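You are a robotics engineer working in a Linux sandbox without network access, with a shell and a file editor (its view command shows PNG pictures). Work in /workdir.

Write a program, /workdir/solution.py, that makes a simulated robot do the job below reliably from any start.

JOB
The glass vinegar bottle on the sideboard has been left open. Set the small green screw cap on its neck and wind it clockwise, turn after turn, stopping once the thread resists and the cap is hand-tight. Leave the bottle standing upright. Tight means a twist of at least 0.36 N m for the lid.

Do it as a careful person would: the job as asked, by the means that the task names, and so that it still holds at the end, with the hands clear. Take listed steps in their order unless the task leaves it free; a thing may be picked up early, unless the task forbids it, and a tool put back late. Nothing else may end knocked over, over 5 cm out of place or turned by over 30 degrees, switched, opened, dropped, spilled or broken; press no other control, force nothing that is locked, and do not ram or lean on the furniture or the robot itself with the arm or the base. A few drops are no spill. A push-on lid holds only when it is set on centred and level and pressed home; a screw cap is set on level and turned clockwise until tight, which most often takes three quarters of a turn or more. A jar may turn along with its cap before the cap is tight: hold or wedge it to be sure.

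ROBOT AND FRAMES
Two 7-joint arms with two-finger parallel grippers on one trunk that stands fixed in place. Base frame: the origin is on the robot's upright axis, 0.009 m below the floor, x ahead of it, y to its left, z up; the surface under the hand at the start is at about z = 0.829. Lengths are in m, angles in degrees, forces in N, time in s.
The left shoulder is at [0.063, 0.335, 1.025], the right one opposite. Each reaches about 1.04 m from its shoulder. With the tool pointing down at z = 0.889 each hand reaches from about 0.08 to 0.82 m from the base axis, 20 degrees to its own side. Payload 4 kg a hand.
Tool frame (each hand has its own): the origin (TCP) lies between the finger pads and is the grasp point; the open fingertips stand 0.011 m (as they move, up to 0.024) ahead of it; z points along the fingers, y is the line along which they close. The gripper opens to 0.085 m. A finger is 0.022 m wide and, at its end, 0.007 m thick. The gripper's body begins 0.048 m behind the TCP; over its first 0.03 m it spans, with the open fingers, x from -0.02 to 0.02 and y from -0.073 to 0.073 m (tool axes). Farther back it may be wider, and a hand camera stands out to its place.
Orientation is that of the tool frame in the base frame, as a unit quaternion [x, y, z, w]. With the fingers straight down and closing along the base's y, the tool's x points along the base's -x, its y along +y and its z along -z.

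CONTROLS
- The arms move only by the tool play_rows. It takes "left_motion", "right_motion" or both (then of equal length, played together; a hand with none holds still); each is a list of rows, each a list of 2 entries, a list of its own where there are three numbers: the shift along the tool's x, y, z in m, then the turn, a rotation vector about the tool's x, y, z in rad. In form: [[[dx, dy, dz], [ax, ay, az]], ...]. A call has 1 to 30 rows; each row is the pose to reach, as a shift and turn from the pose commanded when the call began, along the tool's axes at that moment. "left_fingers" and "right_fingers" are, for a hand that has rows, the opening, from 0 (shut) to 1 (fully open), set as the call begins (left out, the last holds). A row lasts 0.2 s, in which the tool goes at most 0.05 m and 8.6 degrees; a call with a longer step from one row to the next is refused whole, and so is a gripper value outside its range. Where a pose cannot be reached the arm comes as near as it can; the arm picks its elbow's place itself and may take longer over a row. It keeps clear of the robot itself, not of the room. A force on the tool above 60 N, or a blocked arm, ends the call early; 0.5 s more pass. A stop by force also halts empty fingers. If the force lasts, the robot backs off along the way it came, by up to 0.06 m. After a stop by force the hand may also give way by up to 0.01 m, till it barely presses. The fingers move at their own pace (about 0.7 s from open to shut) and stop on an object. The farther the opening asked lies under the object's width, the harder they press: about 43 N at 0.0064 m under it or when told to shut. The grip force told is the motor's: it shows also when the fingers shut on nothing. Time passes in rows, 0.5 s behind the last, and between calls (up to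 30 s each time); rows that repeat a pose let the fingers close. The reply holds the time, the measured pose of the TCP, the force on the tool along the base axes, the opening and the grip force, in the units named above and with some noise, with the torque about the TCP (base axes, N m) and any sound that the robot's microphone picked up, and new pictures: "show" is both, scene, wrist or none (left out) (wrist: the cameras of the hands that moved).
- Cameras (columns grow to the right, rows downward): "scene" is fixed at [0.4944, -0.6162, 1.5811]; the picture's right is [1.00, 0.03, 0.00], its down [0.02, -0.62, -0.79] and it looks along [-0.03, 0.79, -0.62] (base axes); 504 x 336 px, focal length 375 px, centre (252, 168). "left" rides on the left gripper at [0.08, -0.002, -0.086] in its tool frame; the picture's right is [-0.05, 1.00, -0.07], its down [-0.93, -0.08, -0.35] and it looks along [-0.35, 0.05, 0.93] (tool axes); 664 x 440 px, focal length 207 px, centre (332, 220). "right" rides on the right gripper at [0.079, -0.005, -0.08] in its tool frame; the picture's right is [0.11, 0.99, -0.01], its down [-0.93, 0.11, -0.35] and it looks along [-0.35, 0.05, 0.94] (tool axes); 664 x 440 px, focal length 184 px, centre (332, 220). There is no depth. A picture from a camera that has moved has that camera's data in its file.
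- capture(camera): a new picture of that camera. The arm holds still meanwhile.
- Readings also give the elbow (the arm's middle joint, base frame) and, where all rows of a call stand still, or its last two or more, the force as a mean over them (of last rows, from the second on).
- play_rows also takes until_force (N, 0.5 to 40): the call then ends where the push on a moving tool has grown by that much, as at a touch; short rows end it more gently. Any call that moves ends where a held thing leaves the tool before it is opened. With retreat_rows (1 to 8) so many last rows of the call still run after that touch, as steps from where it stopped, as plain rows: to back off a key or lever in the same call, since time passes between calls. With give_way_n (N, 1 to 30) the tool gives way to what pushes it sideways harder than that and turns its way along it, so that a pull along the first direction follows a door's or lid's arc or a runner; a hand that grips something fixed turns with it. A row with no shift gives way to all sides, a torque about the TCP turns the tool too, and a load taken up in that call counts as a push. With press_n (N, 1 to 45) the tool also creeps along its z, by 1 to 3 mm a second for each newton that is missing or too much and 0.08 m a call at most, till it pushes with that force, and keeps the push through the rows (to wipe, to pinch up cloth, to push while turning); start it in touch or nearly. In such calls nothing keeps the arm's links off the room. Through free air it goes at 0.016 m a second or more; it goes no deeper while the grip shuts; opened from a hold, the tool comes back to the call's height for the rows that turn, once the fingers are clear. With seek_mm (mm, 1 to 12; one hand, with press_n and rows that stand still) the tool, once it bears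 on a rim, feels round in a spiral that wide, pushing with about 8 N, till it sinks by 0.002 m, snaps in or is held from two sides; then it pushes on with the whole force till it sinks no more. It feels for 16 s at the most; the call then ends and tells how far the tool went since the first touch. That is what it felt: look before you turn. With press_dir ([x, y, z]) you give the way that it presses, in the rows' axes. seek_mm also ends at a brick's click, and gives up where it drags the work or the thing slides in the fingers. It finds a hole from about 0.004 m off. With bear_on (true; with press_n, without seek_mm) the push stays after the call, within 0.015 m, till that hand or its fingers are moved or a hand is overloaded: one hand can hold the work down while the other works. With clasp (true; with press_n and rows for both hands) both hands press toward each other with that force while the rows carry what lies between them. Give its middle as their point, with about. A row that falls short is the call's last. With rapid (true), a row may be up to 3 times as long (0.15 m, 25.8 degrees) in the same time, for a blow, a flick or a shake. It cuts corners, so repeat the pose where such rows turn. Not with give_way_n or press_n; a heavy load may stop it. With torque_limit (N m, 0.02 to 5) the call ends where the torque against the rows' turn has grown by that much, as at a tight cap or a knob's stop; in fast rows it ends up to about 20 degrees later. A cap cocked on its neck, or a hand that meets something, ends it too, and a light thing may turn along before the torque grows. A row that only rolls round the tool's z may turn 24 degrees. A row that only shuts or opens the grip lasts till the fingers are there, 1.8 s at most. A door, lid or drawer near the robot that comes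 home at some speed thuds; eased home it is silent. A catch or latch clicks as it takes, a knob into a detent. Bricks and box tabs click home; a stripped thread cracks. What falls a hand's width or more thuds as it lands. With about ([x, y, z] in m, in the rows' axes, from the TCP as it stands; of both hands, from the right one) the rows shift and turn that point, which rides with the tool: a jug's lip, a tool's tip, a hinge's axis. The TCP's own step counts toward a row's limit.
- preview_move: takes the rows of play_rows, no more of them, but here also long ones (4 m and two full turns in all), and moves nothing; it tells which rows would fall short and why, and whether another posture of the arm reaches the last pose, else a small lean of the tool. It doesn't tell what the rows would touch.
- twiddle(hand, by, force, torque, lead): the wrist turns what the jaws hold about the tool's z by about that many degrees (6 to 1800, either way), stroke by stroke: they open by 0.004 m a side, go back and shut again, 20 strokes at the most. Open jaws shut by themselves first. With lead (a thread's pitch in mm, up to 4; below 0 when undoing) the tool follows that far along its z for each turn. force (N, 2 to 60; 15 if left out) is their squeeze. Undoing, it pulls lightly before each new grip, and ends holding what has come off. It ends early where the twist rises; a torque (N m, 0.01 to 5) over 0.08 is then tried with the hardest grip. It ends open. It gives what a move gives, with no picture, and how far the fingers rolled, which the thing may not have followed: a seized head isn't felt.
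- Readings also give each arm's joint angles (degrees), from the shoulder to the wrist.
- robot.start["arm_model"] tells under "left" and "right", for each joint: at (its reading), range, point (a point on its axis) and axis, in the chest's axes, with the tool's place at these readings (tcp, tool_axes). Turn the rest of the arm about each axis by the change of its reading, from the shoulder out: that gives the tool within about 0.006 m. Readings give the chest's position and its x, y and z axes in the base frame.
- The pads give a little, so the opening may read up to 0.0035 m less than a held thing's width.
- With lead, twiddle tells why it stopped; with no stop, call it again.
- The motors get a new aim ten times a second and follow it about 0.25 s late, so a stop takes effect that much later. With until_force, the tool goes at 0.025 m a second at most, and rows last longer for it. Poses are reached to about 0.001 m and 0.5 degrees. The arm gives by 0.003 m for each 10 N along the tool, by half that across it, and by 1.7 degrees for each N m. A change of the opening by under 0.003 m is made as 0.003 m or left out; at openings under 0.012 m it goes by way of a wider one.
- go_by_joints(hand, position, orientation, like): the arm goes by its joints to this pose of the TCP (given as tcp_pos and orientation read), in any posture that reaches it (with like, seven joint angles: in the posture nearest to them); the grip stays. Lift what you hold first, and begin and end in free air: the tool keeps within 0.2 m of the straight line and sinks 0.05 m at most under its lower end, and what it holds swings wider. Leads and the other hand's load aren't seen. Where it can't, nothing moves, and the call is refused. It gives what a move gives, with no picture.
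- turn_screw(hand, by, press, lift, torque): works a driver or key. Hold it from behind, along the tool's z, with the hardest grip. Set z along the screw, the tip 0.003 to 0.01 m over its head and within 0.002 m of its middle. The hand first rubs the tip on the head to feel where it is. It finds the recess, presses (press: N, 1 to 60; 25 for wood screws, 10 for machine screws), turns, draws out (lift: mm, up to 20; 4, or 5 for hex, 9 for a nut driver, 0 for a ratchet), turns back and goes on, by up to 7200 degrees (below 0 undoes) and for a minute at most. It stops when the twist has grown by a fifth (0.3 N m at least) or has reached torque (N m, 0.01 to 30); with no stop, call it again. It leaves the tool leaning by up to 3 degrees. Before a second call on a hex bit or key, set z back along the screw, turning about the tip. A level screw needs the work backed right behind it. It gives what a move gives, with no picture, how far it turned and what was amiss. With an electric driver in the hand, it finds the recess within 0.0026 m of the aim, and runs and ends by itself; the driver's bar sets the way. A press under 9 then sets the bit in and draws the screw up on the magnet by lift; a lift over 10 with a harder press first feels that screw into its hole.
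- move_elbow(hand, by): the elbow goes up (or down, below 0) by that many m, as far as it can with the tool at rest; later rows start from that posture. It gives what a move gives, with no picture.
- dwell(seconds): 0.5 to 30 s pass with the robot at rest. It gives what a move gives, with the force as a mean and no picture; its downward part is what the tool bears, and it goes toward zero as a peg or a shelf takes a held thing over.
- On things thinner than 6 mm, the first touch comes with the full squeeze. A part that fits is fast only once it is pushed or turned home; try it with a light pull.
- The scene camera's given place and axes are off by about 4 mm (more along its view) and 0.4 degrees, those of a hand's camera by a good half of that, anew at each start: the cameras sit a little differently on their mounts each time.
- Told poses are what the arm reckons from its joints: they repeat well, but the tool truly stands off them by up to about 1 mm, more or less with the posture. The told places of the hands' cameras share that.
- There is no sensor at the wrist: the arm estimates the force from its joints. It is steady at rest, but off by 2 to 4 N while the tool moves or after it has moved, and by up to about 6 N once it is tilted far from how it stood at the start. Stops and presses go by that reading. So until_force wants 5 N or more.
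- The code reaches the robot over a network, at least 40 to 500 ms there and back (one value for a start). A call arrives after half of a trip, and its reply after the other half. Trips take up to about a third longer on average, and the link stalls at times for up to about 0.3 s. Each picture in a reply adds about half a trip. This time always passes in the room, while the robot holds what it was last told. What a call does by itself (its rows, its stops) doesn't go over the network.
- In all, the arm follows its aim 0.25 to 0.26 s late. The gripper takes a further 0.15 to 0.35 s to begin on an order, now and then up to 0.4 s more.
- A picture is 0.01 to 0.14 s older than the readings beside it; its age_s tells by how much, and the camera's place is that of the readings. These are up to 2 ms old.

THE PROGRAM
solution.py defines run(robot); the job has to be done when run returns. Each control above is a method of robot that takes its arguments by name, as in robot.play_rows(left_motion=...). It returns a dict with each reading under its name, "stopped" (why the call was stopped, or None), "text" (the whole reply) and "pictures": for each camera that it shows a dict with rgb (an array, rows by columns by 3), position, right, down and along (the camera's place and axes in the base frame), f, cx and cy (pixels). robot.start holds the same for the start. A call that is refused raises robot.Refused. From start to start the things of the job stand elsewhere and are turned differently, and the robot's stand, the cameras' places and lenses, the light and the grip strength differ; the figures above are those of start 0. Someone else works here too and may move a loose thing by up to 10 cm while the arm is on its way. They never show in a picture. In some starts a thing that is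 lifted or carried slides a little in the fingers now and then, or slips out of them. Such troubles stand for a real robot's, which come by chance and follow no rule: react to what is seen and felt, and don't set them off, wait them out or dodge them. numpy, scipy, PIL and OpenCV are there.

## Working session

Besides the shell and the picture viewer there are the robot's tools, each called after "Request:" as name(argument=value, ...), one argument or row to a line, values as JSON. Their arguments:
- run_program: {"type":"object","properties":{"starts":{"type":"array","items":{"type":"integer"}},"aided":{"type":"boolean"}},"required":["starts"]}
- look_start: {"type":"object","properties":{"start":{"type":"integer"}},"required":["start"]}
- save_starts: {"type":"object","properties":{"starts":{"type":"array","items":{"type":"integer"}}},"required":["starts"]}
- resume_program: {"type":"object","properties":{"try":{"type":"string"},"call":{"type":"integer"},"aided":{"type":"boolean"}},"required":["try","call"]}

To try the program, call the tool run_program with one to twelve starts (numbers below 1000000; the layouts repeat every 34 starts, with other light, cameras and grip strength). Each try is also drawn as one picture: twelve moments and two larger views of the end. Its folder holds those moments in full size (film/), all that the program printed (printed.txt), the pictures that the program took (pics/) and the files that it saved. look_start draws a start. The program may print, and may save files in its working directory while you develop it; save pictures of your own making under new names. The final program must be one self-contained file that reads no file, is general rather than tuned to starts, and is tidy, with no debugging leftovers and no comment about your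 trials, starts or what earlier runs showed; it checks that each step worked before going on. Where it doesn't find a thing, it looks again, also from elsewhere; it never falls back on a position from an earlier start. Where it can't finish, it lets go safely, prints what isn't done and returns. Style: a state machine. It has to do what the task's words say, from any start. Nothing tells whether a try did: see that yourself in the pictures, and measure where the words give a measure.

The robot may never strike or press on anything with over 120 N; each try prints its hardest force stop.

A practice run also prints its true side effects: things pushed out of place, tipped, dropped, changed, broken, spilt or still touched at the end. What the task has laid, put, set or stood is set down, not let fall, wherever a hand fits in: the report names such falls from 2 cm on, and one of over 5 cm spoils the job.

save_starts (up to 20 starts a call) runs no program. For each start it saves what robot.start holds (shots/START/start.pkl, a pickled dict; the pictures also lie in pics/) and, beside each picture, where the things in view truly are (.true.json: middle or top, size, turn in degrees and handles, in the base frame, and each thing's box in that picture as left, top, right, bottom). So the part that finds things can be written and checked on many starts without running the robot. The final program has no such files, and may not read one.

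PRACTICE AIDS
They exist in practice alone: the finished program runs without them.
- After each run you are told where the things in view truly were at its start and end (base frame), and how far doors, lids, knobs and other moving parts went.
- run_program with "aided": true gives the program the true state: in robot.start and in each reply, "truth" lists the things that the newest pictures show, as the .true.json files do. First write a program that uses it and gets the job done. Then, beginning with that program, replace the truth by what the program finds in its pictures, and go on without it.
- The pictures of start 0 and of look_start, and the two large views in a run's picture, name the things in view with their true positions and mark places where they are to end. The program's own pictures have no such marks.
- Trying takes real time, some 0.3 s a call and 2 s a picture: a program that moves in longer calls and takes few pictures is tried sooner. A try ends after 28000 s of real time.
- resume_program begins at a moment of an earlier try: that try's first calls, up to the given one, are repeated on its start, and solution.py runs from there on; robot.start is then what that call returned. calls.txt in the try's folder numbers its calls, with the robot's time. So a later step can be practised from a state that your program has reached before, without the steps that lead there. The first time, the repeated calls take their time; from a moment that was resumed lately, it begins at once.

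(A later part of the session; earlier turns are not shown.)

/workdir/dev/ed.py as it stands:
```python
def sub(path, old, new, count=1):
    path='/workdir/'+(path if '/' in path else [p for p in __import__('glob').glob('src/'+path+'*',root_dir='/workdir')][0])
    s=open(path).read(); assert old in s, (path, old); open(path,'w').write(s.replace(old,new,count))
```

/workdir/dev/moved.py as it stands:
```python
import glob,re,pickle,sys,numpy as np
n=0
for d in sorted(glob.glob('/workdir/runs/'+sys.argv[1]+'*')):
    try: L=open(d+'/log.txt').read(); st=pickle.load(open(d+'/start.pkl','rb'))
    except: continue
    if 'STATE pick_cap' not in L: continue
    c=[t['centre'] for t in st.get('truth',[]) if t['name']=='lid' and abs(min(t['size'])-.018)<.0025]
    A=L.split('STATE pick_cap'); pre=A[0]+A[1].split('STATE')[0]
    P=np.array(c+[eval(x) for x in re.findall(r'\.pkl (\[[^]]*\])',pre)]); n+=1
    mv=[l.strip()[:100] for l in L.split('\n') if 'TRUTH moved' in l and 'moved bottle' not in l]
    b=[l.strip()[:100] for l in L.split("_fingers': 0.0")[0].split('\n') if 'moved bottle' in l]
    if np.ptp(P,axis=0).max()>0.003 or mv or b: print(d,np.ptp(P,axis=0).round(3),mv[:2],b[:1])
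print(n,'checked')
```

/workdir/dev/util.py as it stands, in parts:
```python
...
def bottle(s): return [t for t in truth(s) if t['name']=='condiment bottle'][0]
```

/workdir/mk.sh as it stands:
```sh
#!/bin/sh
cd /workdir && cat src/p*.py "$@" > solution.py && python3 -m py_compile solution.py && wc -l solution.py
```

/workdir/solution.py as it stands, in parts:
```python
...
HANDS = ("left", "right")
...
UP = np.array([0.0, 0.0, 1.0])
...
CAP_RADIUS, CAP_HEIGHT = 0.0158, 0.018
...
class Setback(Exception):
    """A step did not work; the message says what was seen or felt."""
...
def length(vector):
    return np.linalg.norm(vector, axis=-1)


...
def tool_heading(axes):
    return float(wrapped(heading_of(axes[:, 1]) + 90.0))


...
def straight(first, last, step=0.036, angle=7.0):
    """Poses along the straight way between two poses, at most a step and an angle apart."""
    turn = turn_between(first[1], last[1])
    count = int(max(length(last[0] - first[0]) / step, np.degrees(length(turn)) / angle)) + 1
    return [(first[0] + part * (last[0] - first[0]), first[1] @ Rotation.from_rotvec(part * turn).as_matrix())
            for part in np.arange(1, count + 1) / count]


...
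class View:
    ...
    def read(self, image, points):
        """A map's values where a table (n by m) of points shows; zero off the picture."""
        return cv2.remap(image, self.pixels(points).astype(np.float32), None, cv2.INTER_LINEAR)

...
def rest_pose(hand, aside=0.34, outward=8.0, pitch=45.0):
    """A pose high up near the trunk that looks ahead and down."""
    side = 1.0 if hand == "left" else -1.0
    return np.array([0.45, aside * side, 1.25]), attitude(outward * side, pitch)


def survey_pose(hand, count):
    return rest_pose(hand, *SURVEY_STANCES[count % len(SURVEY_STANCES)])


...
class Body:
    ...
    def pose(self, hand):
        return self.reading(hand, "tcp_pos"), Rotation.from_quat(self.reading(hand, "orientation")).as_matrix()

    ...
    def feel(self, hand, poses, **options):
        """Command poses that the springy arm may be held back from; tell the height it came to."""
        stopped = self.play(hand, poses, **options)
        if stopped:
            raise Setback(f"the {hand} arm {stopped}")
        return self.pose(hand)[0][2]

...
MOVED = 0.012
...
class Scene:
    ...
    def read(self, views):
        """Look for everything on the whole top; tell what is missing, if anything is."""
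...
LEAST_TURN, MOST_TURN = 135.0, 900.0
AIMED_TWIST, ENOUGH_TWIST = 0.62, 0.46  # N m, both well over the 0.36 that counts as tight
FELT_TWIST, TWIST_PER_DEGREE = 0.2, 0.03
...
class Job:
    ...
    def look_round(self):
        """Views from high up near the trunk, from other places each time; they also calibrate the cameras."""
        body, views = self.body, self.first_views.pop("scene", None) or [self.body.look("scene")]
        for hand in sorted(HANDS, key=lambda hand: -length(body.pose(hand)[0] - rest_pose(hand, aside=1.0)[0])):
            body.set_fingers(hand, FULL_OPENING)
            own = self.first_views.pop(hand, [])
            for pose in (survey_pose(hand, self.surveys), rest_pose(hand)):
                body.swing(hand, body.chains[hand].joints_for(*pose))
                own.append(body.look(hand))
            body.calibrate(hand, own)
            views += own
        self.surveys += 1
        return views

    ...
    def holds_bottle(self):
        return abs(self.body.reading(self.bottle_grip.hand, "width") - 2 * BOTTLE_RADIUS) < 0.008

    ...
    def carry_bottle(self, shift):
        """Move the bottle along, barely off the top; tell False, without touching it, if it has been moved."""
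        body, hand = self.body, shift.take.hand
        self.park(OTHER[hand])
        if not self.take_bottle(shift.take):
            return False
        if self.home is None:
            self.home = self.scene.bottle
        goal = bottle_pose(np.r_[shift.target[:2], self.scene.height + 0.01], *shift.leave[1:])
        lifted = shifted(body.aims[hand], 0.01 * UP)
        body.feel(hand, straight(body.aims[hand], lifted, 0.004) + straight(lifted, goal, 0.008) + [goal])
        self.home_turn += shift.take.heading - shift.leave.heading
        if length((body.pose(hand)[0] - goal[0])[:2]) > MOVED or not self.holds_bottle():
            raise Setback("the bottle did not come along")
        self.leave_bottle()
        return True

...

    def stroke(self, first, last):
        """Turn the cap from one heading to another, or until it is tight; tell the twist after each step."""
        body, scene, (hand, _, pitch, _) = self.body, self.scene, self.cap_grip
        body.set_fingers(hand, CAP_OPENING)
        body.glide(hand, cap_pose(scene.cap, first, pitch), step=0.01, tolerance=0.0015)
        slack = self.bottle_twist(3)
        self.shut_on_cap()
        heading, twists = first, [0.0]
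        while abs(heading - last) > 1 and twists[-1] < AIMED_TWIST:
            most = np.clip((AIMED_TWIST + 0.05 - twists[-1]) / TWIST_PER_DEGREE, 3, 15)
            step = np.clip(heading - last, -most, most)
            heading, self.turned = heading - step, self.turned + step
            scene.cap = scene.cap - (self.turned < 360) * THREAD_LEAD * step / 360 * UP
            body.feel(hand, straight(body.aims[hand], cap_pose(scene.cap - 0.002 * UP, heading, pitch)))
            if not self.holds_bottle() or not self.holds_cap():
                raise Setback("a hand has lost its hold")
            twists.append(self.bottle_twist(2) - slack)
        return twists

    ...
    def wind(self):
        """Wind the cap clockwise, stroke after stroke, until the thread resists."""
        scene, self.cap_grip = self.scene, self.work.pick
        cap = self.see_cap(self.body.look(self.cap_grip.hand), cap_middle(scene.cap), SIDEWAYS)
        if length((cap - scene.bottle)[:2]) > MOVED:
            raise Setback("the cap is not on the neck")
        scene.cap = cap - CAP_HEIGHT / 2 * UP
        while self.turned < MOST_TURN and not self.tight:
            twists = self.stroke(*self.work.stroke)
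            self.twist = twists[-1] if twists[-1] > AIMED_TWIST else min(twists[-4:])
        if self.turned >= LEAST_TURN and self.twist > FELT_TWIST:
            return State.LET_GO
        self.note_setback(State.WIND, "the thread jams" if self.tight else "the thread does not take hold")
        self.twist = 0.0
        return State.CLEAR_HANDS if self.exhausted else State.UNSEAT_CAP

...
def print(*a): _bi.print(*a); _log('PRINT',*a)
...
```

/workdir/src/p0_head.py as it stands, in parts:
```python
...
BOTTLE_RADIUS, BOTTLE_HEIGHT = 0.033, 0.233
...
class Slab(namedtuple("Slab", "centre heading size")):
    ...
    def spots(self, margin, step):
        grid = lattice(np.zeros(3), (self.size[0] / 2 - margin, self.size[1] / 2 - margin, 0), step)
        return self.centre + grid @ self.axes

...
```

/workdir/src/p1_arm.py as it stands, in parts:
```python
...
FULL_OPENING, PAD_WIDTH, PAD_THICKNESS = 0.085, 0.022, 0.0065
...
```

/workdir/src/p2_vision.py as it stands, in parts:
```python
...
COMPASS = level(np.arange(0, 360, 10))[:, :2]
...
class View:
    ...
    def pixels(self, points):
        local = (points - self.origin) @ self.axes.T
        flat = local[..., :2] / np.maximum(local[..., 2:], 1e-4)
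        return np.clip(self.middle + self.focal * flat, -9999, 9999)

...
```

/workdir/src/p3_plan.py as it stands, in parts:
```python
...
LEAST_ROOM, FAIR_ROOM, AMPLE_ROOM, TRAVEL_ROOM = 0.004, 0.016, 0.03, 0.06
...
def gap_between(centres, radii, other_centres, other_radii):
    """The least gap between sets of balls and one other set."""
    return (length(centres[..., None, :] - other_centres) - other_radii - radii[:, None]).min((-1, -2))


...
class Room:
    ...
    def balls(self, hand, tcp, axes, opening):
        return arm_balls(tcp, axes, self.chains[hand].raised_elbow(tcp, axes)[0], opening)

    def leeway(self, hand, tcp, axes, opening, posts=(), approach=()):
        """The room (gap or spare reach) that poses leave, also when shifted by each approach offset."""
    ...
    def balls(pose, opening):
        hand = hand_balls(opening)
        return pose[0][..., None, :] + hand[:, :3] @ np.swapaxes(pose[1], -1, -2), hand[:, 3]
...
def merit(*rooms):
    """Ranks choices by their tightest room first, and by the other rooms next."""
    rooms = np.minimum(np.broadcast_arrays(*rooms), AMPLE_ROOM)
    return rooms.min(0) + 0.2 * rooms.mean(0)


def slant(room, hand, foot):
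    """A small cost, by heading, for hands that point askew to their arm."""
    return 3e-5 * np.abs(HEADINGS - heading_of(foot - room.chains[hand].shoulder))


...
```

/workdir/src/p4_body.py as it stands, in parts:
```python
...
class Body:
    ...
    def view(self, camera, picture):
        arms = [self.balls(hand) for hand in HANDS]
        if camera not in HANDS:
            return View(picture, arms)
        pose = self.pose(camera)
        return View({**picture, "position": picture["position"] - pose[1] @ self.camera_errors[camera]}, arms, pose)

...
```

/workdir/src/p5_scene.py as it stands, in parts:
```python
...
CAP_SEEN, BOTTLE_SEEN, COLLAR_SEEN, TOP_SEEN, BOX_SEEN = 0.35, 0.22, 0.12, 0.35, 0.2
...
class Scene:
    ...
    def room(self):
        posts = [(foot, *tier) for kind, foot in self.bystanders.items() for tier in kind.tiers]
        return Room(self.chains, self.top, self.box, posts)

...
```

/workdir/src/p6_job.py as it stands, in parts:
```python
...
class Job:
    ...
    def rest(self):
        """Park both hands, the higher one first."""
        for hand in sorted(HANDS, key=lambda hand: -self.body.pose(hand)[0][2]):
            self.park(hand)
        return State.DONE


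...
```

Request:
run_program(
  starts=[107,127,128,132,133,134,135,140],
  aided=true,
)

```text
start 107: the program ran to its end; ended at 245 s after 166 calls; force stops 0; side effects: none; picture: runs/032_start107/film.png
truly, at the start (base frame, m): condiment bottle middle [0.821, 0.147, 0.931], turned -50.0 degrees; box lid middle [0.48, -0.27, 0.922], turned -128.0 degrees; shoe box middle [0.48, -0.27, 0.875], turned -128.0 degrees
truly, at the end (base frame, m): condiment bottle middle [0.821, 0.147, 0.931], turned -49.0 degrees; box lid middle [0.48, -0.27, 0.922], turned -128.0 degrees; shoe box middle [0.48, -0.27, 0.875], turned -128.0 degrees
truly, parts that move: top sideboard drawer slides from 0 (shut) to 308 (open) mm: 0 at the start, 0 to 0 on the way, 0 at the end
The cap is wound on by 285 degrees, to a twist of 0.99 N m.

start 127: the program ran to its end; ended at 340 s after 194 calls; force stops 0; side effects: none; picture: runs/032_start127/film.png
truly, at the start (base frame, m): condiment bottle middle [0.648, 0.204, 0.94], turned 109.0 degrees; lid middle [0.566, 0.245, 1.034], turned 52.0 degrees; small spray bottle trigger middle [0.509, 0.389, 1.004], turned to -0.0 degrees (shut 0.0, open 20.0); water bottle middle [0.566, 0.245, 0.93], turned 52.0 degrees; small spray bottle middle [0.48, 0.378, 0.936], turned -161.0 degrees; cereal bowl middle [0.376, 0.137, 0.858], turned 141.0 degrees; lid middle [0.49, -0.242, 0.833], turned 87.0 degrees
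truly, at the end (base frame, m): condiment bottle middle [0.648, 0.205, 0.94], turned 109.0 degrees; lid middle [0.566, 0.245, 1.034], turned 52.0 degrees; lid middle [0.648, 0.205, 1.051], turned -81.0 degrees; small spray bottle middle [0.48, 0.378, 0.936], turned -161.0 degrees; water bottle middle [0.566, 0.245, 0.93], turned 52.0 degrees; box lid middle [0.466, -0.589, 0.931], turned -108.0 degrees
truly, parts that move: small spray bottle trigger turns from 0 (shut) to 20 (open) degrees: -0 at the start, -0 to -0 on the way, -0 at the end; top sideboard drawer slides from 0 (shut) to 308 (open) mm: 0 at the start, 0 to 0 on the way, 0 at the end
HOLD_BOTTLE: the left arm stopped (left hand): the held thing left the tool; the commanded pose is now the measured one
The cap is wound on by 290 degrees, to a twist of 0.64 N m.

start 128: the program ran to its end; ended at 390 s after 200 calls; force stops 0; side effects: none; picture: runs/032_start128/film.png
truly, at the start (base frame, m): condiment bottle middle [0.963, 0.294, 0.933], turned 75.0 degrees; box lid middle [0.575, -0.124, 0.924], turned -115.0 degrees; shoe box middle [0.575, -0.124, 0.877], turned -115.0 degrees
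truly, at the end (base frame, m): condiment bottle middle [0.968, 0.297, 0.933], turned 76.0 degrees; box lid middle [0.575, -0.124, 0.924], turned -115.0 degrees; rolled socks middle [0.257, -0.517, 0.886], turned 50.0 degrees
truly, parts that move: small spray bottle trigger turns from 0 (shut) to 20 (open) degrees: -0 at the start, -0 to -0 on the way, -0 at the end; top sideboard drawer slides from 0 (shut) to 308 (open) mm: 0 at the start, 0 to 0 on the way, 0 at the end
The cap is wound on by 284 degrees, to a twist of 0.72 N m.

start 132: the program ran to its end; ended at 238 s after 157 calls; force stops 0; side effects: none; picture: runs/032_start132/film.png
truly, at the start (base frame, m): condiment bottle middle [0.891, -0.19, 0.94], turned 101.0 degrees; box lid middle [0.495, -0.333, 0.931], turned -171.0 degrees; shoe box middle [0.495, -0.333, 0.884], turned -171.0 degrees
truly, at the end (base frame, m): condiment bottle middle [0.89, -0.191, 0.94], turned 102.0 degrees; box lid middle [0.495, -0.333, 0.931], turned -171.0 degrees; shoe box middle [0.495, -0.333, 0.884], turned -171.0 degrees
truly, parts that move: top sideboard drawer slides from 0 (shut) to 308 (open) mm: 0 at the start, 0 to 0 on the way, 0 at the end
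The cap is wound on by 267 degrees, to a twist of 0.62 N m.

start 133: the program ran to its end; ended at 257 s after 166 calls; force stops 0; side effects: none; picture: runs/032_start133/film.png
truly, at the start (base frame, m): condiment bottle middle [0.886, 0.013, 0.942], turned 85.0 degrees; box lid middle [0.501, -0.245, 0.933], turned -149.0 degrees; shoe box middle [0.501, -0.245, 0.886], turned -149.0 degrees
truly, at the end (base frame, m): condiment bottle middle [0.885, 0.012, 0.942], turned 85.0 degrees; box lid middle [0.501, -0.245, 0.933], turned -149.0 degrees; shoe box middle [0.501, -0.245, 0.886], turned -149.0 degrees
truly, parts that move: top sideboard drawer slides from 0 (shut) to 308 (open) mm: 0 at the start, 0 to 0 on the way, 0 at the end
The cap is wound on by 285 degrees, to a twist of 0.70 N m.

start 134: the program ran to its end; ended at 302 s after 179 calls; force stops 0; side effects: none; picture: runs/032_start134/film.png
truly, at the start (base frame, m): condiment bottle middle [0.919, 0.044, 0.936], turned 89.0 degrees; box lid middle [0.488, -0.252, 0.927], turned -111.0 degrees; shoe box middle [0.488, -0.252, 0.88], turned -111.0 degrees
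truly, at the end (base frame, m): condiment bottle middle [0.918, 0.044, 0.936], turned 89.0 degrees; box lid middle [0.488, -0.252, 0.927], turned -111.0 degrees; shoe box middle [0.488, -0.252, 0.88], turned -111.0 degrees
The cap is wound on by 298 degrees, to a twist of 0.64 N m.

start 135: the program ran to its end; ended at 264 s after 171 calls; force stops 0; side effects: none; picture: runs/032_start135/film.png
truly, at the start (base frame, m): condiment bottle middle [0.915, 0.076, 0.946], turned -59.0 degrees; box lid middle [0.557, -0.21, 0.936], turned -90.0 degrees; shoe box middle [0.557, -0.21, 0.89], turned -90.0 degrees
truly, at the end (base frame, m): condiment bottle middle [0.913, 0.077, 0.946], turned -64.0 degrees; box lid middle [0.557, -0.21, 0.936], turned -90.0 degrees; shoe box middle [0.557, -0.21, 0.89], turned -90.0 degrees
truly, parts that move: top sideboard drawer slides from 0 (shut) to 308 (open) mm: 0 at the start, 0 to 0 on the way, 0 at the end; middle sideboard drawer slides from 0 (shut) to 308 (open) mm: 0 at the start, 0 to 0 on the way, 0 at the end
The cap is wound on by 288 degrees, to a twist of 0.65 N m.

start 140: the program ran to its end; ended at 283 s after 173 calls; force stops 0; side effects: none; picture: runs/032_start140/film.png
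truly, at the start (base frame, m): condiment bottle middle [0.497, 0.58, 0.934], turned 166.0 degrees; box lid middle [0.504, 0.2, 0.924], turned -64.0 degrees; shoe box middle [0.504, 0.2, 0.878], turned -64.0 degrees; rolled socks middle [0.544, -0.284, 0.9], turned -6.0 degrees
truly, at the end (base frame, m): condiment bottle middle [0.497, 0.58, 0.934], turned 166.0 degrees; lid middle [0.497, 0.58, 1.045], turned -164.0 degrees; box lid middle [0.504, 0.2, 0.924], turned -64.0 degrees; rolled socks middle [0.544, -0.284, 0.9], turned -6.0 degrees; rolled socks middle [0.546, -0.394, 0.887], turned 121.0 degrees; shoe box middle [0.504, 0.2, 0.878], turned -64.0 degrees
truly, parts that move: top sideboard drawer slides from 0 (shut) to 308 (open) mm: 0 at the start, 0 to 0 on the way, 0 at the end
The cap is wound on by 284 degrees, to a twist of 0.70 N m.
```

```bash
cd /workdir && cat > dev/carry.py <<'EOF'
import glob,re,sys,numpy as np
for d in sorted(glob.glob('/workdir/runs/'+sys.argv[1]+'*')):
    try: L=open(d+'/log.txt').read()
    except: continue
    out=[]
    for b in re.split('STATE ',L):
        if b.startswith(('move_bottle','return_bottle')) and "_fingers': 0.0" in b:
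            b=b[b.index("_fingers': 0.0"):]
            z=[eval(x)[2] for x in re.findall(r'(\[[^]]*\]) hd',b)]
            out.append('dz%s tilt%s'%(np.round(1000*(np.array(z[1:-2])-z[0])).astype(int).tolist(),','.join(re.findall(r'moved bottle.*tilt (\d+)',b))))
    if out: print(d[14:].replace('start',''),*out)
EOF
python3 dev/carry.py '0[23]'; grep -A14 "def carry_bottle" runs/024_start128/solution.py | grep -E "goal =|lifted =";  dev/lg 032_start128 'STATE move_bottle' 60 | grep -E "^  #[0-9]+ t|TRUTH|open_bottle|STATE" | sed 's/ elb [0-9]*//; s/ \[[-0-9,]*\]$//' | cut -c1-125 | sed -n 6,14p
```

```text
021_114 dz[0] tilt dz[0, 1] tilt2 dz[1] tilt dz[0] tilt dz[0] tilt dz[0] tilt dz[0] tilt dz[0] tilt dz[0] tilt
023_113 dz[9, 9, -1] tilt1,1,1 dz[8, 9, 1] tilt0,0,0
023_114 dz[0, 0] tilt0 dz[0, 0] tilt1
023_118 dz[10, 9, 0] tilt0,0,0 dz[9, 9, 0] tilt0,0,0
023_119 dz[0, 0] tilt0 dz[0, 0] tilt1
024_119 dz[0, 0] tilt0
024_128 dz[18, 18] tilt12,2,0
025_119 dz[0, 0] tilt0 dz[0, 0] tilt0
028_114 dz[0, 1] tilt0
028_129 dz[10, 0] tilt0,0 dz[10, 1] tilt0,0
029_114 dz[0, 0] tilt0 dz[0, 0] tilt1
029_124 dz[8, 0] tilt0,0 dz[9, 0] tilt0,0
030_114 dz[0, 0] tilt0 dz[0, 0] tilt1
030_131 dz[11, 10, 1] tilt0,0,0 dz[9, 9, -1] tilt0,0,0
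032_128 dz[9, 0] tilt0,0 dz[6, 1] tilt1,1
        goal = bottle_pose(np.r_[shift.target[:2], self.scene.height + 0.01], *shift.leave[1:])
        lifted = shifted(body.aims[hand], 0.01 * UP)
  > locate open_bottle_score n2 [0.9581,0.2952,0.8188] score 0.53 err [-4.9,1.2,2.8]
  #20 t60 L 9  [0.9586,0.295,0.9348] hd -5.1 p 19.8 w 85.1 F [-2.8,-0.6,0.1] sp 119
  #21 t62 L 1 {'left': 0.0} [0.9583,0.295,0.9347] hd -4.9 p 19.7 w 64.2 F [-2.6,-1.4,-0.5] sp 119
   TRUTH moved bottle [0.963,0.295,0.933] -> [0.863,0.23,0.942] tilt 0
  #22 t67 L 19  [0.8591,0.2305,0.9436] hd -4.8 p 19.9 w 64.2 F [-1.8,-1.3,-7.3] sp 151
   TRUTH moved bottle [0.863,0.23,0.942] -> [0.864,0.23,0.933] tilt 0
  #23 t70 L 6  [0.8592,0.2301,0.9348] hd -5.0 p 19.9 w 64.2 F [-2.3,-0.3,-5.3] sp 149
  #24 t71 L 1 {'left': 1.0} [0.8592,0.2304,0.9344] hd -5.0 p 19.8 w 85.1 F [-3.1,-1.5,0.4] sp 149
  #25 t74 L 8  [0.7843,0.2372,0.9616] hd -5.0 p 19.8 w 85.1 F [-1.9,-0.5,-0.8] sp 136
```

```bash
cd /workdir && PYTHONPATH=dev python3 - <<'EOF'
from ed import sub
import glob
sub('p6','''        body.feel(hand, straight(body.aims[hand], lifted, 0.004) + straight(lifted, goal, 0.008) + [goal])
        self.home_turn += shift.take.heading - shift.leave.heading
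        if length((body.pose(hand)[0] - goal[0])[:2]) > MOVED or not self.holds_bottle():
            raise Setback("the bottle did not come along")
''','''        for stop in [lifted] + straight(lifted, goal, 0.014):
            self.home_turn += tool_heading(body.aims[hand][1]) - tool_heading(stop[1])
            height = body.feel(hand, straight(body.aims[hand], stop, 0.005))
            if height > stop[0][2] + 0.003 or not self.holds_bottle():
                raise Setback("the bottle has slid in the fingers")
        if length((body.pose(hand)[0] - goal[0])[:2]) > MOVED:
            raise Setback("the bottle did not come along")
''')
sub('p6','''    def stroke(self, first, last):
        """Turn the cap from one heading to another, or until it is tight; tell the twist after each step."""
''','''    def stroke(self, first, last, resistance=0.0):
        """Turn the cap from one heading to another, or until it is tight; tell the twist after each step.

        The steps shorten as the twist grows, or the resistance that the stroke before has met.
        """
''')
sub('p6','(AIMED_TWIST + 0.05 - twists[-1]) / TWIST_PER_DEGREE','(AIMED_TWIST + 0.05 - max(twists[-1], resistance)) / TWIST_PER_DEGREE')
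sub('p6','''        scene.cap = cap - CAP_HEIGHT / 2 * UP
        while self.turned < MOST_TURN and not self.tight:
            twists = self.stroke(*self.work.stroke)
''','''        scene.cap, twists = cap - CAP_HEIGHT / 2 * UP, [self.twist]
        while self.turned < MOST_TURN and not self.tight:
            twists = self.stroke(*self.work.stroke, resistance=twists[-1])
''')
sub('p6','''        for hand in sorted(HANDS, key=lambda hand: -length(body.pose(hand)[0] - rest_pose(hand, aside=1.0)[0])):
''','''        innermost_first = sorted(HANDS, key=lambda hand: -length(body.pose(hand)[0] - rest_pose(hand, aside=1.0)[0]))
        for hand in innermost_first:
''')
for f in sorted(glob.glob('src/p*.py')):
    s=open(f).read().strip('\n'); open(f,'w').write(s+('\n' if 'p6' in f else '\n\n\n'))
EOF
./mk.sh; awk 'length>120{print FILENAME":"FNR": "$0}' src/*.py; python3 - <<'EOF'
import re,collections
s=open('/workdir/solution.py').read(); c=collections.Counter(re.findall(r'[A-Za-z_]\w*',s))
print([n for n in set(re.findall(r'def (\w+)',s))|set(re.findall(r'\b[A-Z][A-Z_]{2,}\b',s))|set(re.findall(r'self\.(\w+)',s)) if c[n]==1])
EOF
python3 -m pyflakes solution.py 2>&1 | head -5
```

```text
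1621 solution.py
src/p1_arm.py:89:         """The joint angles for the first pose, if possible like the given ones, from which the wrist can go on to the rest."""
src/p2_vision.py:37:                 cv2.circle(self.free_depth, pixel.astype(int).tolist(), int(1.1 * self.focal * radius / depth), depth, -1)
src/p2_vision.py:202:     extent, misfits = (view.pixels(spots[patches == np.bincount(patches[patches > 0], minlength=1).argmax()]) @ COMPASS.T).max(0), []
src/p3_plan.py:284:         rooms = room.leeway(hand, tcp, axes, FULL_OPENING), gap_between(*room.balls(hand, tcp, axes, FULL_OPENING), *parked)
src/p6_job.py:362:         mouth = (foot if score > COLLAR_SEEN and length(foot - scene.bottle) < 0.007 else scene.bottle) + BOTTLE_HEIGHT * UP
['hold_bottle', 'RETR_EXTERNAL', 'INTER_CUBIC', 'return_bottle', 'survey', 'clear_hands', 'seat_cap', 'INTER_LINEAR', 'let_go', 'unseat_cap', 'MORPH_TOPHAT', 'plan', 'CHAIN_APPROX_NONE', 'move_cap', 'check', 'put_cap_back', 'pick_cap', 'move_bottle']
python3.13: No module named pyflakes
```

```bash
cd /workdir && PYTHONPATH=dev python3 - <<'EOF'
from ed import sub
sub('p1','"""The joint angles for the first pose, if possible like the given ones, from which the wrist can go on to the rest."""','"""Joint angles for the first pose, if possible like the given ones, that let the wrist go on to the rest."""')
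sub('p2','''                cv2.circle(self.free_depth, pixel.astype(int).tolist(), int(1.1 * self.focal * radius / depth), depth, -1)
''','''                size = int(1.1 * self.focal * radius / depth)
                cv2.circle(self.free_depth, pixel.astype(int).tolist(), size, depth, -1)
''')
sub('p2','''    extent, misfits = (view.pixels(spots[patches == np.bincount(patches[patches > 0], minlength=1).argmax()]) @ COMPASS.T).max(0), []
''','''    largest = patches == np.bincount(patches[patches > 0], minlength=1).argmax()
    extent, misfits = (view.pixels(spots[largest]) @ COMPASS.T).max(0), []
''')
sub('p3','''        rooms = room.leeway(hand, tcp, axes, FULL_OPENING), gap_between(*room.balls(hand, tcp, axes, FULL_OPENING), *parked)
        value = merit(np.minimum(*rooms) - 0.03) - 0.02 * distances - slant(room, hand, place)
''','''        between = gap_between(*room.balls(hand, tcp, axes, FULL_OPENING), *parked)
        least = np.minimum(room.leeway(hand, tcp, axes, FULL_OPENING), between)
        value = merit(least - AMPLE_ROOM) - 0.02 * distances - slant(room, hand, place)
''')
sub('p6','''        mouth = (foot if score > COLLAR_SEEN and length(foot - scene.bottle) < 0.007 else scene.bottle) + BOTTLE_HEIGHT * UP
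''','''        collar_seen = score > COLLAR_SEEN and length(foot - scene.bottle) < 0.007
        mouth = (foot if collar_seen else scene.bottle) + BOTTLE_HEIGHT * UP
''')
EOF
./mk.sh dev/hooks.py
```

```text
1705 solution.py
```

Request:
run_program(
  starts=[136,138,144,147,148,152,153,154,161,162,163,165],
  aided=true,
)

```text
start 136: the program ran to its end; ended at 245 s after 172 calls; force stops 0; side effects: none; picture: runs/033_start136/film.png
truly, at the start (base frame, m): condiment bottle middle [0.708, 0.193, 0.946], turned 53.0 degrees; lid middle [0.608, 0.289, 1.039], turned 95.0 degrees; small spray bottle trigger middle [0.521, 0.447, 1.01], turned to -0.0 degrees (shut 0.0, open 20.0); cereal bowl middle [0.432, 0.165, 0.863], turned 131.0 degrees; small spray bottle middle [0.515, 0.417, 0.942], turned -100.0 degrees; water bottle middle [0.608, 0.289, 0.936], turned 95.0 degrees; lid middle [0.539, -0.19, 0.838], turned 90.0 degrees
truly, at the end (base frame, m): condiment bottle middle [0.705, 0.192, 0.946], turned 46.0 degrees; lid middle [0.608, 0.289, 1.039], turned 95.0 degrees; small spray bottle middle [0.515, 0.417, 0.942], turned -100.0 degrees; lid middle [0.705, 0.192, 1.057], turned -126.0 degrees; water bottle middle [0.608, 0.289, 0.936], turned 95.0 degrees; box lid middle [0.535, -0.547, 0.936], turned -48.0 degrees; cereal bowl middle [0.432, 0.165, 0.863], turned 131.0 degrees; shoe box middle [0.535, -0.547, 0.89], turned -48.0 degrees
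truly, parts that move: small spray bottle trigger turns from 0 (shut) to 20 (open) degrees: -0 at the start, -0 to -0 on the way, -0 at the end; top sideboard drawer slides from 0 (shut) to 308 (open) mm: 0 at the start, 0 to 0 on the way, 0 at the end
The cap is wound on by 284 degrees, to a twist of 0.67 N m.

start 138: the program ran to its end; ended at 268 s after 189 calls; force stops 0; side effects: none; picture: runs/033_start138/film.png
truly, at the start (base frame, m): condiment bottle middle [0.863, -0.021, 0.93], turned 95.0 degrees; box lid middle [0.579, -0.313, 0.921], turned -160.0 degrees; shoe box middle [0.579, -0.313, 0.874], turned -160.0 degrees
truly, at the end (base frame, m): condiment bottle middle [0.861, -0.021, 0.93], turned 90.0 degrees; box lid middle [0.579, -0.313, 0.921], turned -160.0 degrees; shoe box middle [0.579, -0.313, 0.874], turned -160.0 degrees
truly, parts that move: top sideboard drawer slides from 0 (shut) to 308 (open) mm: 0 at the start, 0 to 0 on the way, 0 at the end
The cap is wound on by 296 degrees, to a twist of 0.69 N m.

start 144: the program ran to its end; ended at 321 s after 182 calls; force stops 0; side effects: none; picture: runs/033_start144/film.png
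truly, at the start (base frame, m): condiment bottle middle [0.559, 0.191, 0.944], turned -1.0 degrees; lid middle [0.525, 0.297, 1.038], turned 70.0 degrees; cereal bowl middle [0.377, 0.159, 0.862], turned 109.0 degrees; water bottle middle [0.525, 0.297, 0.934], turned 70.0 degrees; small spray bottle trigger middle [0.452, 0.442, 1.008], turned to -0.0 degrees (shut 0.0, open 20.0); small spray bottle middle [0.445, 0.413, 0.94], turned -103.0 degrees; lid middle [0.539, -0.197, 0.837], turned 97.0 degrees
truly, at the end (base frame, m): condiment bottle middle [0.559, 0.19, 0.944], turned -5.0 degrees; lid middle [0.525, 0.297, 1.038], turned 70.0 degrees; lid middle [0.559, 0.19, 1.055], turned -117.0 degrees; small spray bottle middle [0.445, 0.413, 0.94], turned -103.0 degrees; water bottle middle [0.525, 0.297, 0.934], turned 70.0 degrees; box lid middle [0.634, -0.559, 0.935], turned -76.0 degrees; cereal bowl middle [0.377, 0.159, 0.862], turned 109.0 degrees
truly, parts that move: small spray bottle trigger turns from 0 (shut) to 20 (open) degrees: -0 at the start, -0 to -0 on the way, -0 at the end
The cap is wound on by 291 degrees, to a twist of 0.63 N m.

start 147: the program ran to its end; ended at 409 s after 229 calls; force stops 0; side effects: none; picture: runs/033_start147/film.png
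truly, at the start (base frame, m): condiment bottle middle [0.744, 0.616, 0.932], turned 112.0 degrees; box lid middle [0.526, 0.111, 0.923], turned -97.0 degrees; shoe box middle [0.526, 0.111, 0.876], turned -97.0 degrees; lid middle [0.573, 0.467, 0.825], turned 85.0 degrees
truly, at the end (base frame, m): condiment bottle middle [0.747, 0.622, 0.932], turned 117.0 degrees; rolled socks middle [0.531, -0.313, 0.898], turned -12.0 degrees; rolled socks middle [0.523, -0.422, 0.886], turned 115.0 degrees; box lid middle [0.526, 0.111, 0.923], turned -97.0 degrees
truly, parts that move: top sideboard drawer slides from 0 (shut) to 308 (open) mm: 0 at the start, 0 to 0 on the way, 0 at the end
The cap is wound on by 282 degrees, to a twist of 0.72 N m.

start 148: the program ran to its end; ended at 316 s after 195 calls; force stops 0; side effects: none; picture: runs/033_start148/film.png
truly, at the start (base frame, m): condiment bottle middle [0.975, 0.092, 0.929], turned -122.0 degrees; box lid middle [0.561, -0.203, 0.92], turned -113.0 degrees; shoe box middle [0.561, -0.203, 0.873], turned -113.0 degrees
truly, at the end (base frame, m): condiment bottle middle [0.981, 0.09, 0.929], turned -120.0 degrees; box lid middle [0.561, -0.203, 0.92], turned -113.0 degrees; shoe box middle [0.561, -0.203, 0.873], turned -113.0 degrees
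truly, parts that move: top sideboard drawer slides from 0 (shut) to 308 (open) mm: 0 at the start, 0 to 0 on the way, 0 at the end; small spray bottle trigger turns from 0 (shut) to 20 (open) degrees: -0 at the start, -0 to -0 on the way, -0 at the end; middle sideboard drawer slides from 0 (shut) to 308 (open) mm: 0 at the start, 0 to 0 on the way, 0 at the end
The cap is wound on by 274 degrees, to a twist of 0.64 N m.

start 152: the program ran to its end; ended at 430 s after 286 calls; force stops 0; side effects: none; picture: runs/033_start152/film.png
truly, at the start (base frame, m): condiment bottle middle [0.634, 0.838, 0.946], turned 117.0 degrees; box lid middle [0.5, 0.218, 0.937], turned -128.0 degrees; shoe box middle [0.5, 0.218, 0.89], turned -128.0 degrees
truly, at the end (base frame, m): condiment bottle middle [0.631, 0.839, 0.946], turned 129.0 degrees; box lid middle [0.5, 0.218, 0.937], turned -128.0 degrees; rolled socks middle [0.546, -0.38, 0.9], turned 122.0 degrees; rolled socks middle [0.541, -0.27, 0.9], turned 92.0 degrees; shoe box middle [0.5, 0.218, 0.89], turned -128.0 degrees
truly, parts that move: top sideboard drawer slides from 0 (shut) to 308 (open) mm: 0 at the start, 0 to 0 on the way, 0 at the end
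RETURN_BOTTLE: the bottle has slid in the fingers
The cap is wound on by 289 degrees, to a twist of 0.62 N m.

start 153: the program ran to its end; ended at 285 s after 195 calls; force stops 0; side effects: none; picture: runs/033_start153/film.png
truly, at the start (base frame, m): condiment bottle middle [0.958, 0.031, 0.929], turned -120.0 degrees; box lid middle [0.471, -0.352, 0.92], turned -139.0 degrees; shoe box middle [0.471, -0.352, 0.873], turned -139.0 degrees
truly, at the end (base frame, m): condiment bottle middle [0.966, 0.034, 0.929], turned -124.0 degrees; box lid middle [0.471, -0.352, 0.92], turned -139.0 degrees; shoe box middle [0.471, -0.352, 0.873], turned -139.0 degrees
truly, parts that move: top sideboard drawer slides from 0 (shut) to 308 (open) mm: 0 at the start, 0 to 0 on the way, 0 at the end; small spray bottle trigger turns from 0 (shut) to 20 (open) degrees: -0 at the start, -0 to -0 on the way, -0 at the end; middle sideboard drawer slides from 0 (shut) to 308 (open) mm: 0 at the start, 0 to 0 on the way, 0 at the end
The cap is wound on by 281 degrees, to a twist of 0.68 N m.

start 154: the program ran to its end; ended at 278 s after 195 calls; force stops 0; side effects: none; picture: runs/033_start154/film.png
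truly, at the start (base frame, m): condiment bottle middle [0.747, 0.204, 0.937], turned -27.0 degrees; lid middle [0.648, 0.266, 1.031], turned 150.0 degrees; cereal bowl middle [0.518, 0.195, 0.855], turned 36.0 degrees; small spray bottle trigger middle [0.535, 0.433, 1.001], turned to -0.0 degrees (shut 0.0, open 20.0); small spray bottle middle [0.54, 0.403, 0.933], turned -80.0 degrees; water bottle middle [0.648, 0.266, 0.927], turned 150.0 degrees; lid middle [0.609, -0.211, 0.83], turned 93.0 degrees
truly, at the end (base frame, m): condiment bottle middle [0.747, 0.204, 0.937], turned -27.0 degrees; lid middle [0.648, 0.266, 1.031], turned 150.0 degrees; small spray bottle middle [0.54, 0.403, 0.933], turned -80.0 degrees; lid middle [0.747, 0.204, 1.048], turned -116.0 degrees; box lid middle [0.606, -0.529, 0.928], turned -97.0 degrees; water bottle middle [0.648, 0.266, 0.927], turned 150.0 degrees; cereal bowl middle [0.518, 0.195, 0.855], turned 36.0 degrees
truly, parts that move: small spray bottle trigger turns from 0 (shut) to 20 (open) degrees: -0 at the start, -0 to -0 on the way, -0 at the end; top sideboard drawer slides from 0 (shut) to 308 (open) mm: 0 at the start, 0 to 0 on the way, 0 at the end
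The cap is wound on by 308 degrees, to a twist of 0.70 N m.

start 161: the program ran to its end; ended at 272 s after 178 calls; force stops 0; side effects: none; picture: runs/033_start161/film.png
truly, at the start (base frame, m): condiment bottle middle [0.648, 0.204, 0.94], turned 109.0 degrees; lid middle [0.566, 0.245, 1.034], turned 52.0 degrees; small spray bottle trigger middle [0.509, 0.389, 1.004], turned to -0.0 degrees (shut 0.0, open 20.0); cereal bowl middle [0.376, 0.137, 0.858], turned 141.0 degrees; lid middle [0.49, -0.242, 0.833], turned 87.0 degrees; water bottle middle [0.566, 0.245, 0.93], turned 52.0 degrees; small spray bottle middle [0.48, 0.378, 0.936], turned -161.0 degrees
truly, at the end (base frame, m): condiment bottle middle [0.649, 0.205, 0.94], turned 107.0 degrees; lid middle [0.566, 0.245, 1.034], turned 52.0 degrees; lid middle [0.649, 0.205, 1.051], turned -114.0 degrees; small spray bottle middle [0.48, 0.378, 0.936], turned -161.0 degrees; water bottle middle [0.566, 0.245, 0.93], turned 52.0 degrees; box lid middle [0.466, -0.589, 0.931], turned -108.0 degrees
truly, parts that move: small spray bottle trigger turns from 0 (shut) to 20 (open) degrees: -0 at the start, -0 to -0 on the way, -0 at the end
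The cap is wound on by 285 degrees, to a twist of 0.66 N m.

start 162: the program ran to its end; ended at 417 s after 263 calls; force stops 0; side effects: none; picture: runs/033_start162/film.png
truly, at the start (base frame, m): condiment bottle middle [0.963, 0.294, 0.933], turned 75.0 degrees; box lid middle [0.575, -0.124, 0.924], turned -115.0 degrees; shoe box middle [0.575, -0.124, 0.877], turned -115.0 degrees
truly, at the end (base frame, m): condiment bottle middle [0.967, 0.295, 0.933], turned 80.0 degrees; box lid middle [0.575, -0.124, 0.924], turned -115.0 degrees; rolled socks middle [0.257, -0.517, 0.886], turned 50.0 degrees
truly, parts that move: small spray bottle trigger turns from 0 (shut) to 20 (open) degrees: -0 at the start, -0 to -0 on the way, -0 at the end; top sideboard drawer slides from 0 (shut) to 308 (open) mm: 0 at the start, 0 to 0 on the way, 0 at the end
HOLD_BOTTLE: the left arm stopped in row 3 (left hand): the held thing left the tool; the commanded pose is now the measured one
HOLD_BOTTLE: the left arm stopped (left hand): the held thing left the tool; the commanded pose is now the measured one
The cap is wound on by 270 degrees, to a twist of 0.63 N m.

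start 163: the program ran to its end; ended at 311 s after 220 calls; force stops 0; side effects: none; picture: runs/033_start163/film.png
truly, at the start (base frame, m): condiment bottle middle [0.688, 0.464, 0.931], turned -147.0 degrees; box lid middle [0.55, 0.063, 0.921], turned -84.0 degrees; shoe box middle [0.55, 0.063, 0.874], turned -84.0 degrees; lid middle [0.603, 0.43, 0.823], turned 85.0 degrees
truly, at the end (base frame, m): condiment bottle middle [0.695, 0.464, 0.931], turned -146.0 degrees; lid middle [0.695, 0.464, 1.042], turned -164.0 degrees; rolled socks middle [0.56, -0.349, 0.897], turned -95.0 degrees; rolled socks middle [0.551, -0.458, 0.884], turned 115.0 degrees; box lid middle [0.55, 0.063, 0.921], turned -84.0 degrees
truly, parts that move: top sideboard drawer slides from 0 (shut) to 308 (open) mm: 0 at the start, 0 to 0 on the way, 0 at the end
The cap is wound on by 293 degrees, to a twist of 0.67 N m.

start 165: the program ran to its end; ended at 330 s after 222 calls; force stops 0; side effects: none; picture: runs/033_start165/film.png
truly, at the start (base frame, m): condiment bottle middle [0.727, 0.566, 0.939], turned 42.0 degrees; box lid middle [0.598, 0.172, 0.929], turned -103.0 degrees; shoe box middle [0.598, 0.172, 0.882], turned -103.0 degrees; rolled socks middle [0.535, -0.307, 0.892], turned 87.0 degrees
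truly, at the end (base frame, m): condiment bottle middle [0.733, 0.567, 0.939], turned 50.0 degrees; rolled socks middle [0.535, -0.307, 0.892], turned 87.0 degrees; rolled socks middle [0.53, -0.417, 0.892], turned 117.0 degrees; box lid middle [0.598, 0.172, 0.929], turned -103.0 degrees; lid middle [0.733, 0.567, 1.05], turned -161.0 degrees
The cap is wound on by 270 degrees, to a twist of 0.64 N m.
```

```bash
cd /workdir && dev/sm 033 | sed 's/, /,/g; s/surv pc hb sc wind lg rb chec/std/' | cut -c1-150; python3 - <<'EOF'
import glob,re,numpy as np
o=[]
for d in sorted(glob.glob('runs/03[23]*')):
    L=open(d+'/log.txt').read(); e=eval(L.split('END ')[-1])
    o.append('%s:%s/%d'%(d[-3:],np.round(1000*np.subtract(e['cap'][0],e['bottle'][0])).astype(int).tolist(),max([0]+[int(x) for x in re.findall(r'moved bottle.*tilt (\d+)',L)])))
print(*o)
EOF
python3 dev/moved.py 03; grep -B7 -A9 -m1 "has slid" runs/033_start152/log.txt | grep -E "#[0-9]+ t|TRUTH" | sed -e 's/, /,/g' -e 's/elb.*//' | cut -c1-110
```

```text
136 L0 std seat [15] ref 0 F8 elb 129 
138 L2 std seat [15] ref 0 F6 elb 155 
144 L8 std seat [14] ref 0 F8 elb 62 
147 L11 surv mb pc hb sc wind lg rb chec seat [14] ref 1 F15 elb 188 
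148 L12 surv mb pc hb sc wind lg rb chec seat [16] ref 0 F8 elb 155 
152 L16 surv mb pc hb sc wind lg rb ch surv rb chec seat [15] ref 0 F23 elb 26 
153 L17 surv mb pc hb sc wind lg rb chec seat [15] ref 0 F9 elb 159 
154 L18 std seat [14] ref 0 F5 elb 58 
161 L25 std seat [14] ref 0 F9 elb 97 
162 L26 surv mb pc hb ch surv pc hb ch std seat [16] ref 1 F10 elb 71 
163 L27 surv mb pc hb sc wind lg rb chec seat [16] ref 0 F11 elb 78 
165 L29 surv mb pc hb sc wind lg rb chec seat [14] ref 0 F12 elb 43 
107:[0, 0, 111]/0 127:[0, 0, 111]/0 128:[0, 0, 111]/1 132:[0, 0, 111]/0 133:[0, 0, 111]/0 134:[0, 0, 111]/0 135:[0, 0, 111]/0 140:[0, 0, 111]/0 136:[0, 0, 111]/0 138:[0, 0, 111]/0 144:[0, 0, 111]/0 147:[0, 0, 111]/1 148:[0, 0, 111]/1 152:[0, 0, 111]/3 153:[0, 0, 111]/1 154:[0, 0, 111]/0 161:[0, 0, 111]/0 162:[0, 0, 111]/1 163:[0, 0, 111]/0 165:[0, 0, 111]/0
25 checked
   TRUTH moved bottle [0.447,0.634,0.947] -> [0.457,0.644,0.947] tilt 1
  #227 t324 L 3  [0.4481,0.6444,0.9585] hd 0.2 p 20.4 w 65.6 F [-1.6,0.3,9.5] 
   TRUTH moved bottle [0.457,0.644,0.947] -> [0.466,0.654,0.947] tilt 1
  #228 t325 L 3  [0.4576,0.6541,0.9584] hd 2.1 p 20.3 w 65.6 F [0.0,0.7,6.4] 
   TRUTH moved bottle [0.466,0.654,0.947] -> [0.475,0.665,0.947] tilt 3
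  #229 t327 L 3  [0.4668,0.6642,0.9586] hd 4.2 p 20.3 w 65.6 F [-1.0,-0.5,7.8] 
  #230 t328 L 6  [0.4665,0.6625,0.9582] hd 4.2 p 19.3 w 65.6 F [-0.8,-0.1,23.1] 
   TRUTH moved bottle [0.475,0.663,0.947] -> [0.47,0.662,0.947] tilt 0
  #231 t331 L 1 {'left_fingers': 1.0} [0.4662,0.6628,0.9582] hd 4.3 p 19.3 w 85.2 F [3.5,4.8,1.8] 
  #232 t333 L 8  [0.3911,0.6578,0.9737] hd 4.7 p 20.1 w 85.2 F [2.6,3.8,0.4] 
  #233 t336 L 0  [0.3909,0.6576,1.1405] hd 4.9 p 20.4 w 85.2 F [2.7,6.0,1.0] 
```

```bash
cd /workdir && PYTHONPATH=dev python3 - <<'EOF'
from ed import sub
sub('p6','''        innermost_first = sorted(''','''        stance, self.surveys = self.surveys, self.surveys + 1
        innermost_first = sorted(''')
sub('p6','survey_pose(hand, self.surveys)','survey_pose(hand, stance)')
sub('p6','''        self.surveys += 1
        return views
''','''        return views
''')
sub('p6','if height > stop[0][2] + 0.003 or','if height > stop[0][2] + 0.0025 or')
EOF
./mk.sh && awk 'length>120' solution.py | wc -l; grep -nE "truth|open\(|pickle|_log|import " solution.py; grep -nE "  # [^-]" solution.py | cut -c1-150
```

```text
1625 solution.py
0
7:from collections import namedtuple
8:from copy import copy
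9:from enum import Enum, auto
11:import cv2
12:import numpy as np
13:from scipy.optimize import least_squares
14:from scipy.sparse.csgraph import dijkstra
15:from scipy.spatial.transform import Rotation
235:CAP_AXES = np.array([UP, -UP, *level(np.arange(0, 360, 10))])  # towards the closed end
272:        self.green -= min(np.percentile(self.green, 85), 0)  # takes out a colour cast
546:MOST_ASKEW = 160.0  # between hand and arm; the wrist does not roll a full half turn
554:MOST_OVERLAP = 0.012  # the balls and posts are drawn about this much too large
693:        free = np.minimum(between, wind[:, None])  # by grip, pitch, holding heading, winding heading
782:        merits = merit(rooms) - 3e-5 * askew - (askew > MOST_ASKEW)  # by pitch, spot and heading
1042:ON_SIDE_DOUBT = 1.7  # among so many ways to lie on its side, one may fit well by chance
1043:STEEP = np.sin(np.radians(60))  # in flatter views a cap on its side has the outline of an upright one
1056:        self.cap_axis, self.cap_doubts = UP, 0.0  # how the cap lies, and what speaks against each of CAP_AXES
1149:MOST_EFFORT, SPARE_EFFORT, SETBACK_EFFORT = 130, 40, 8  # in states run; the spare is for leaving things safe
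1154:AIMED_TWIST, ENOUGH_TWIST = 0.62, 0.46  # N m, both well over the 0.36 that counts as tight
1156:ARM_GIVE = 1.7  # degrees per N m
1193:        self.bottle_grip = None  # the grip of the hand that is round the bottle
1194:        self.cap_grip = None  # the grip of the hand that is round the cap
1195:        self.cap_in_hand = None  # the middle of a carried cap, in the tool frame
1196:        self.home, self.home_turn = None, 0.0  # where a shifted bottle belongs, and the turn back
```

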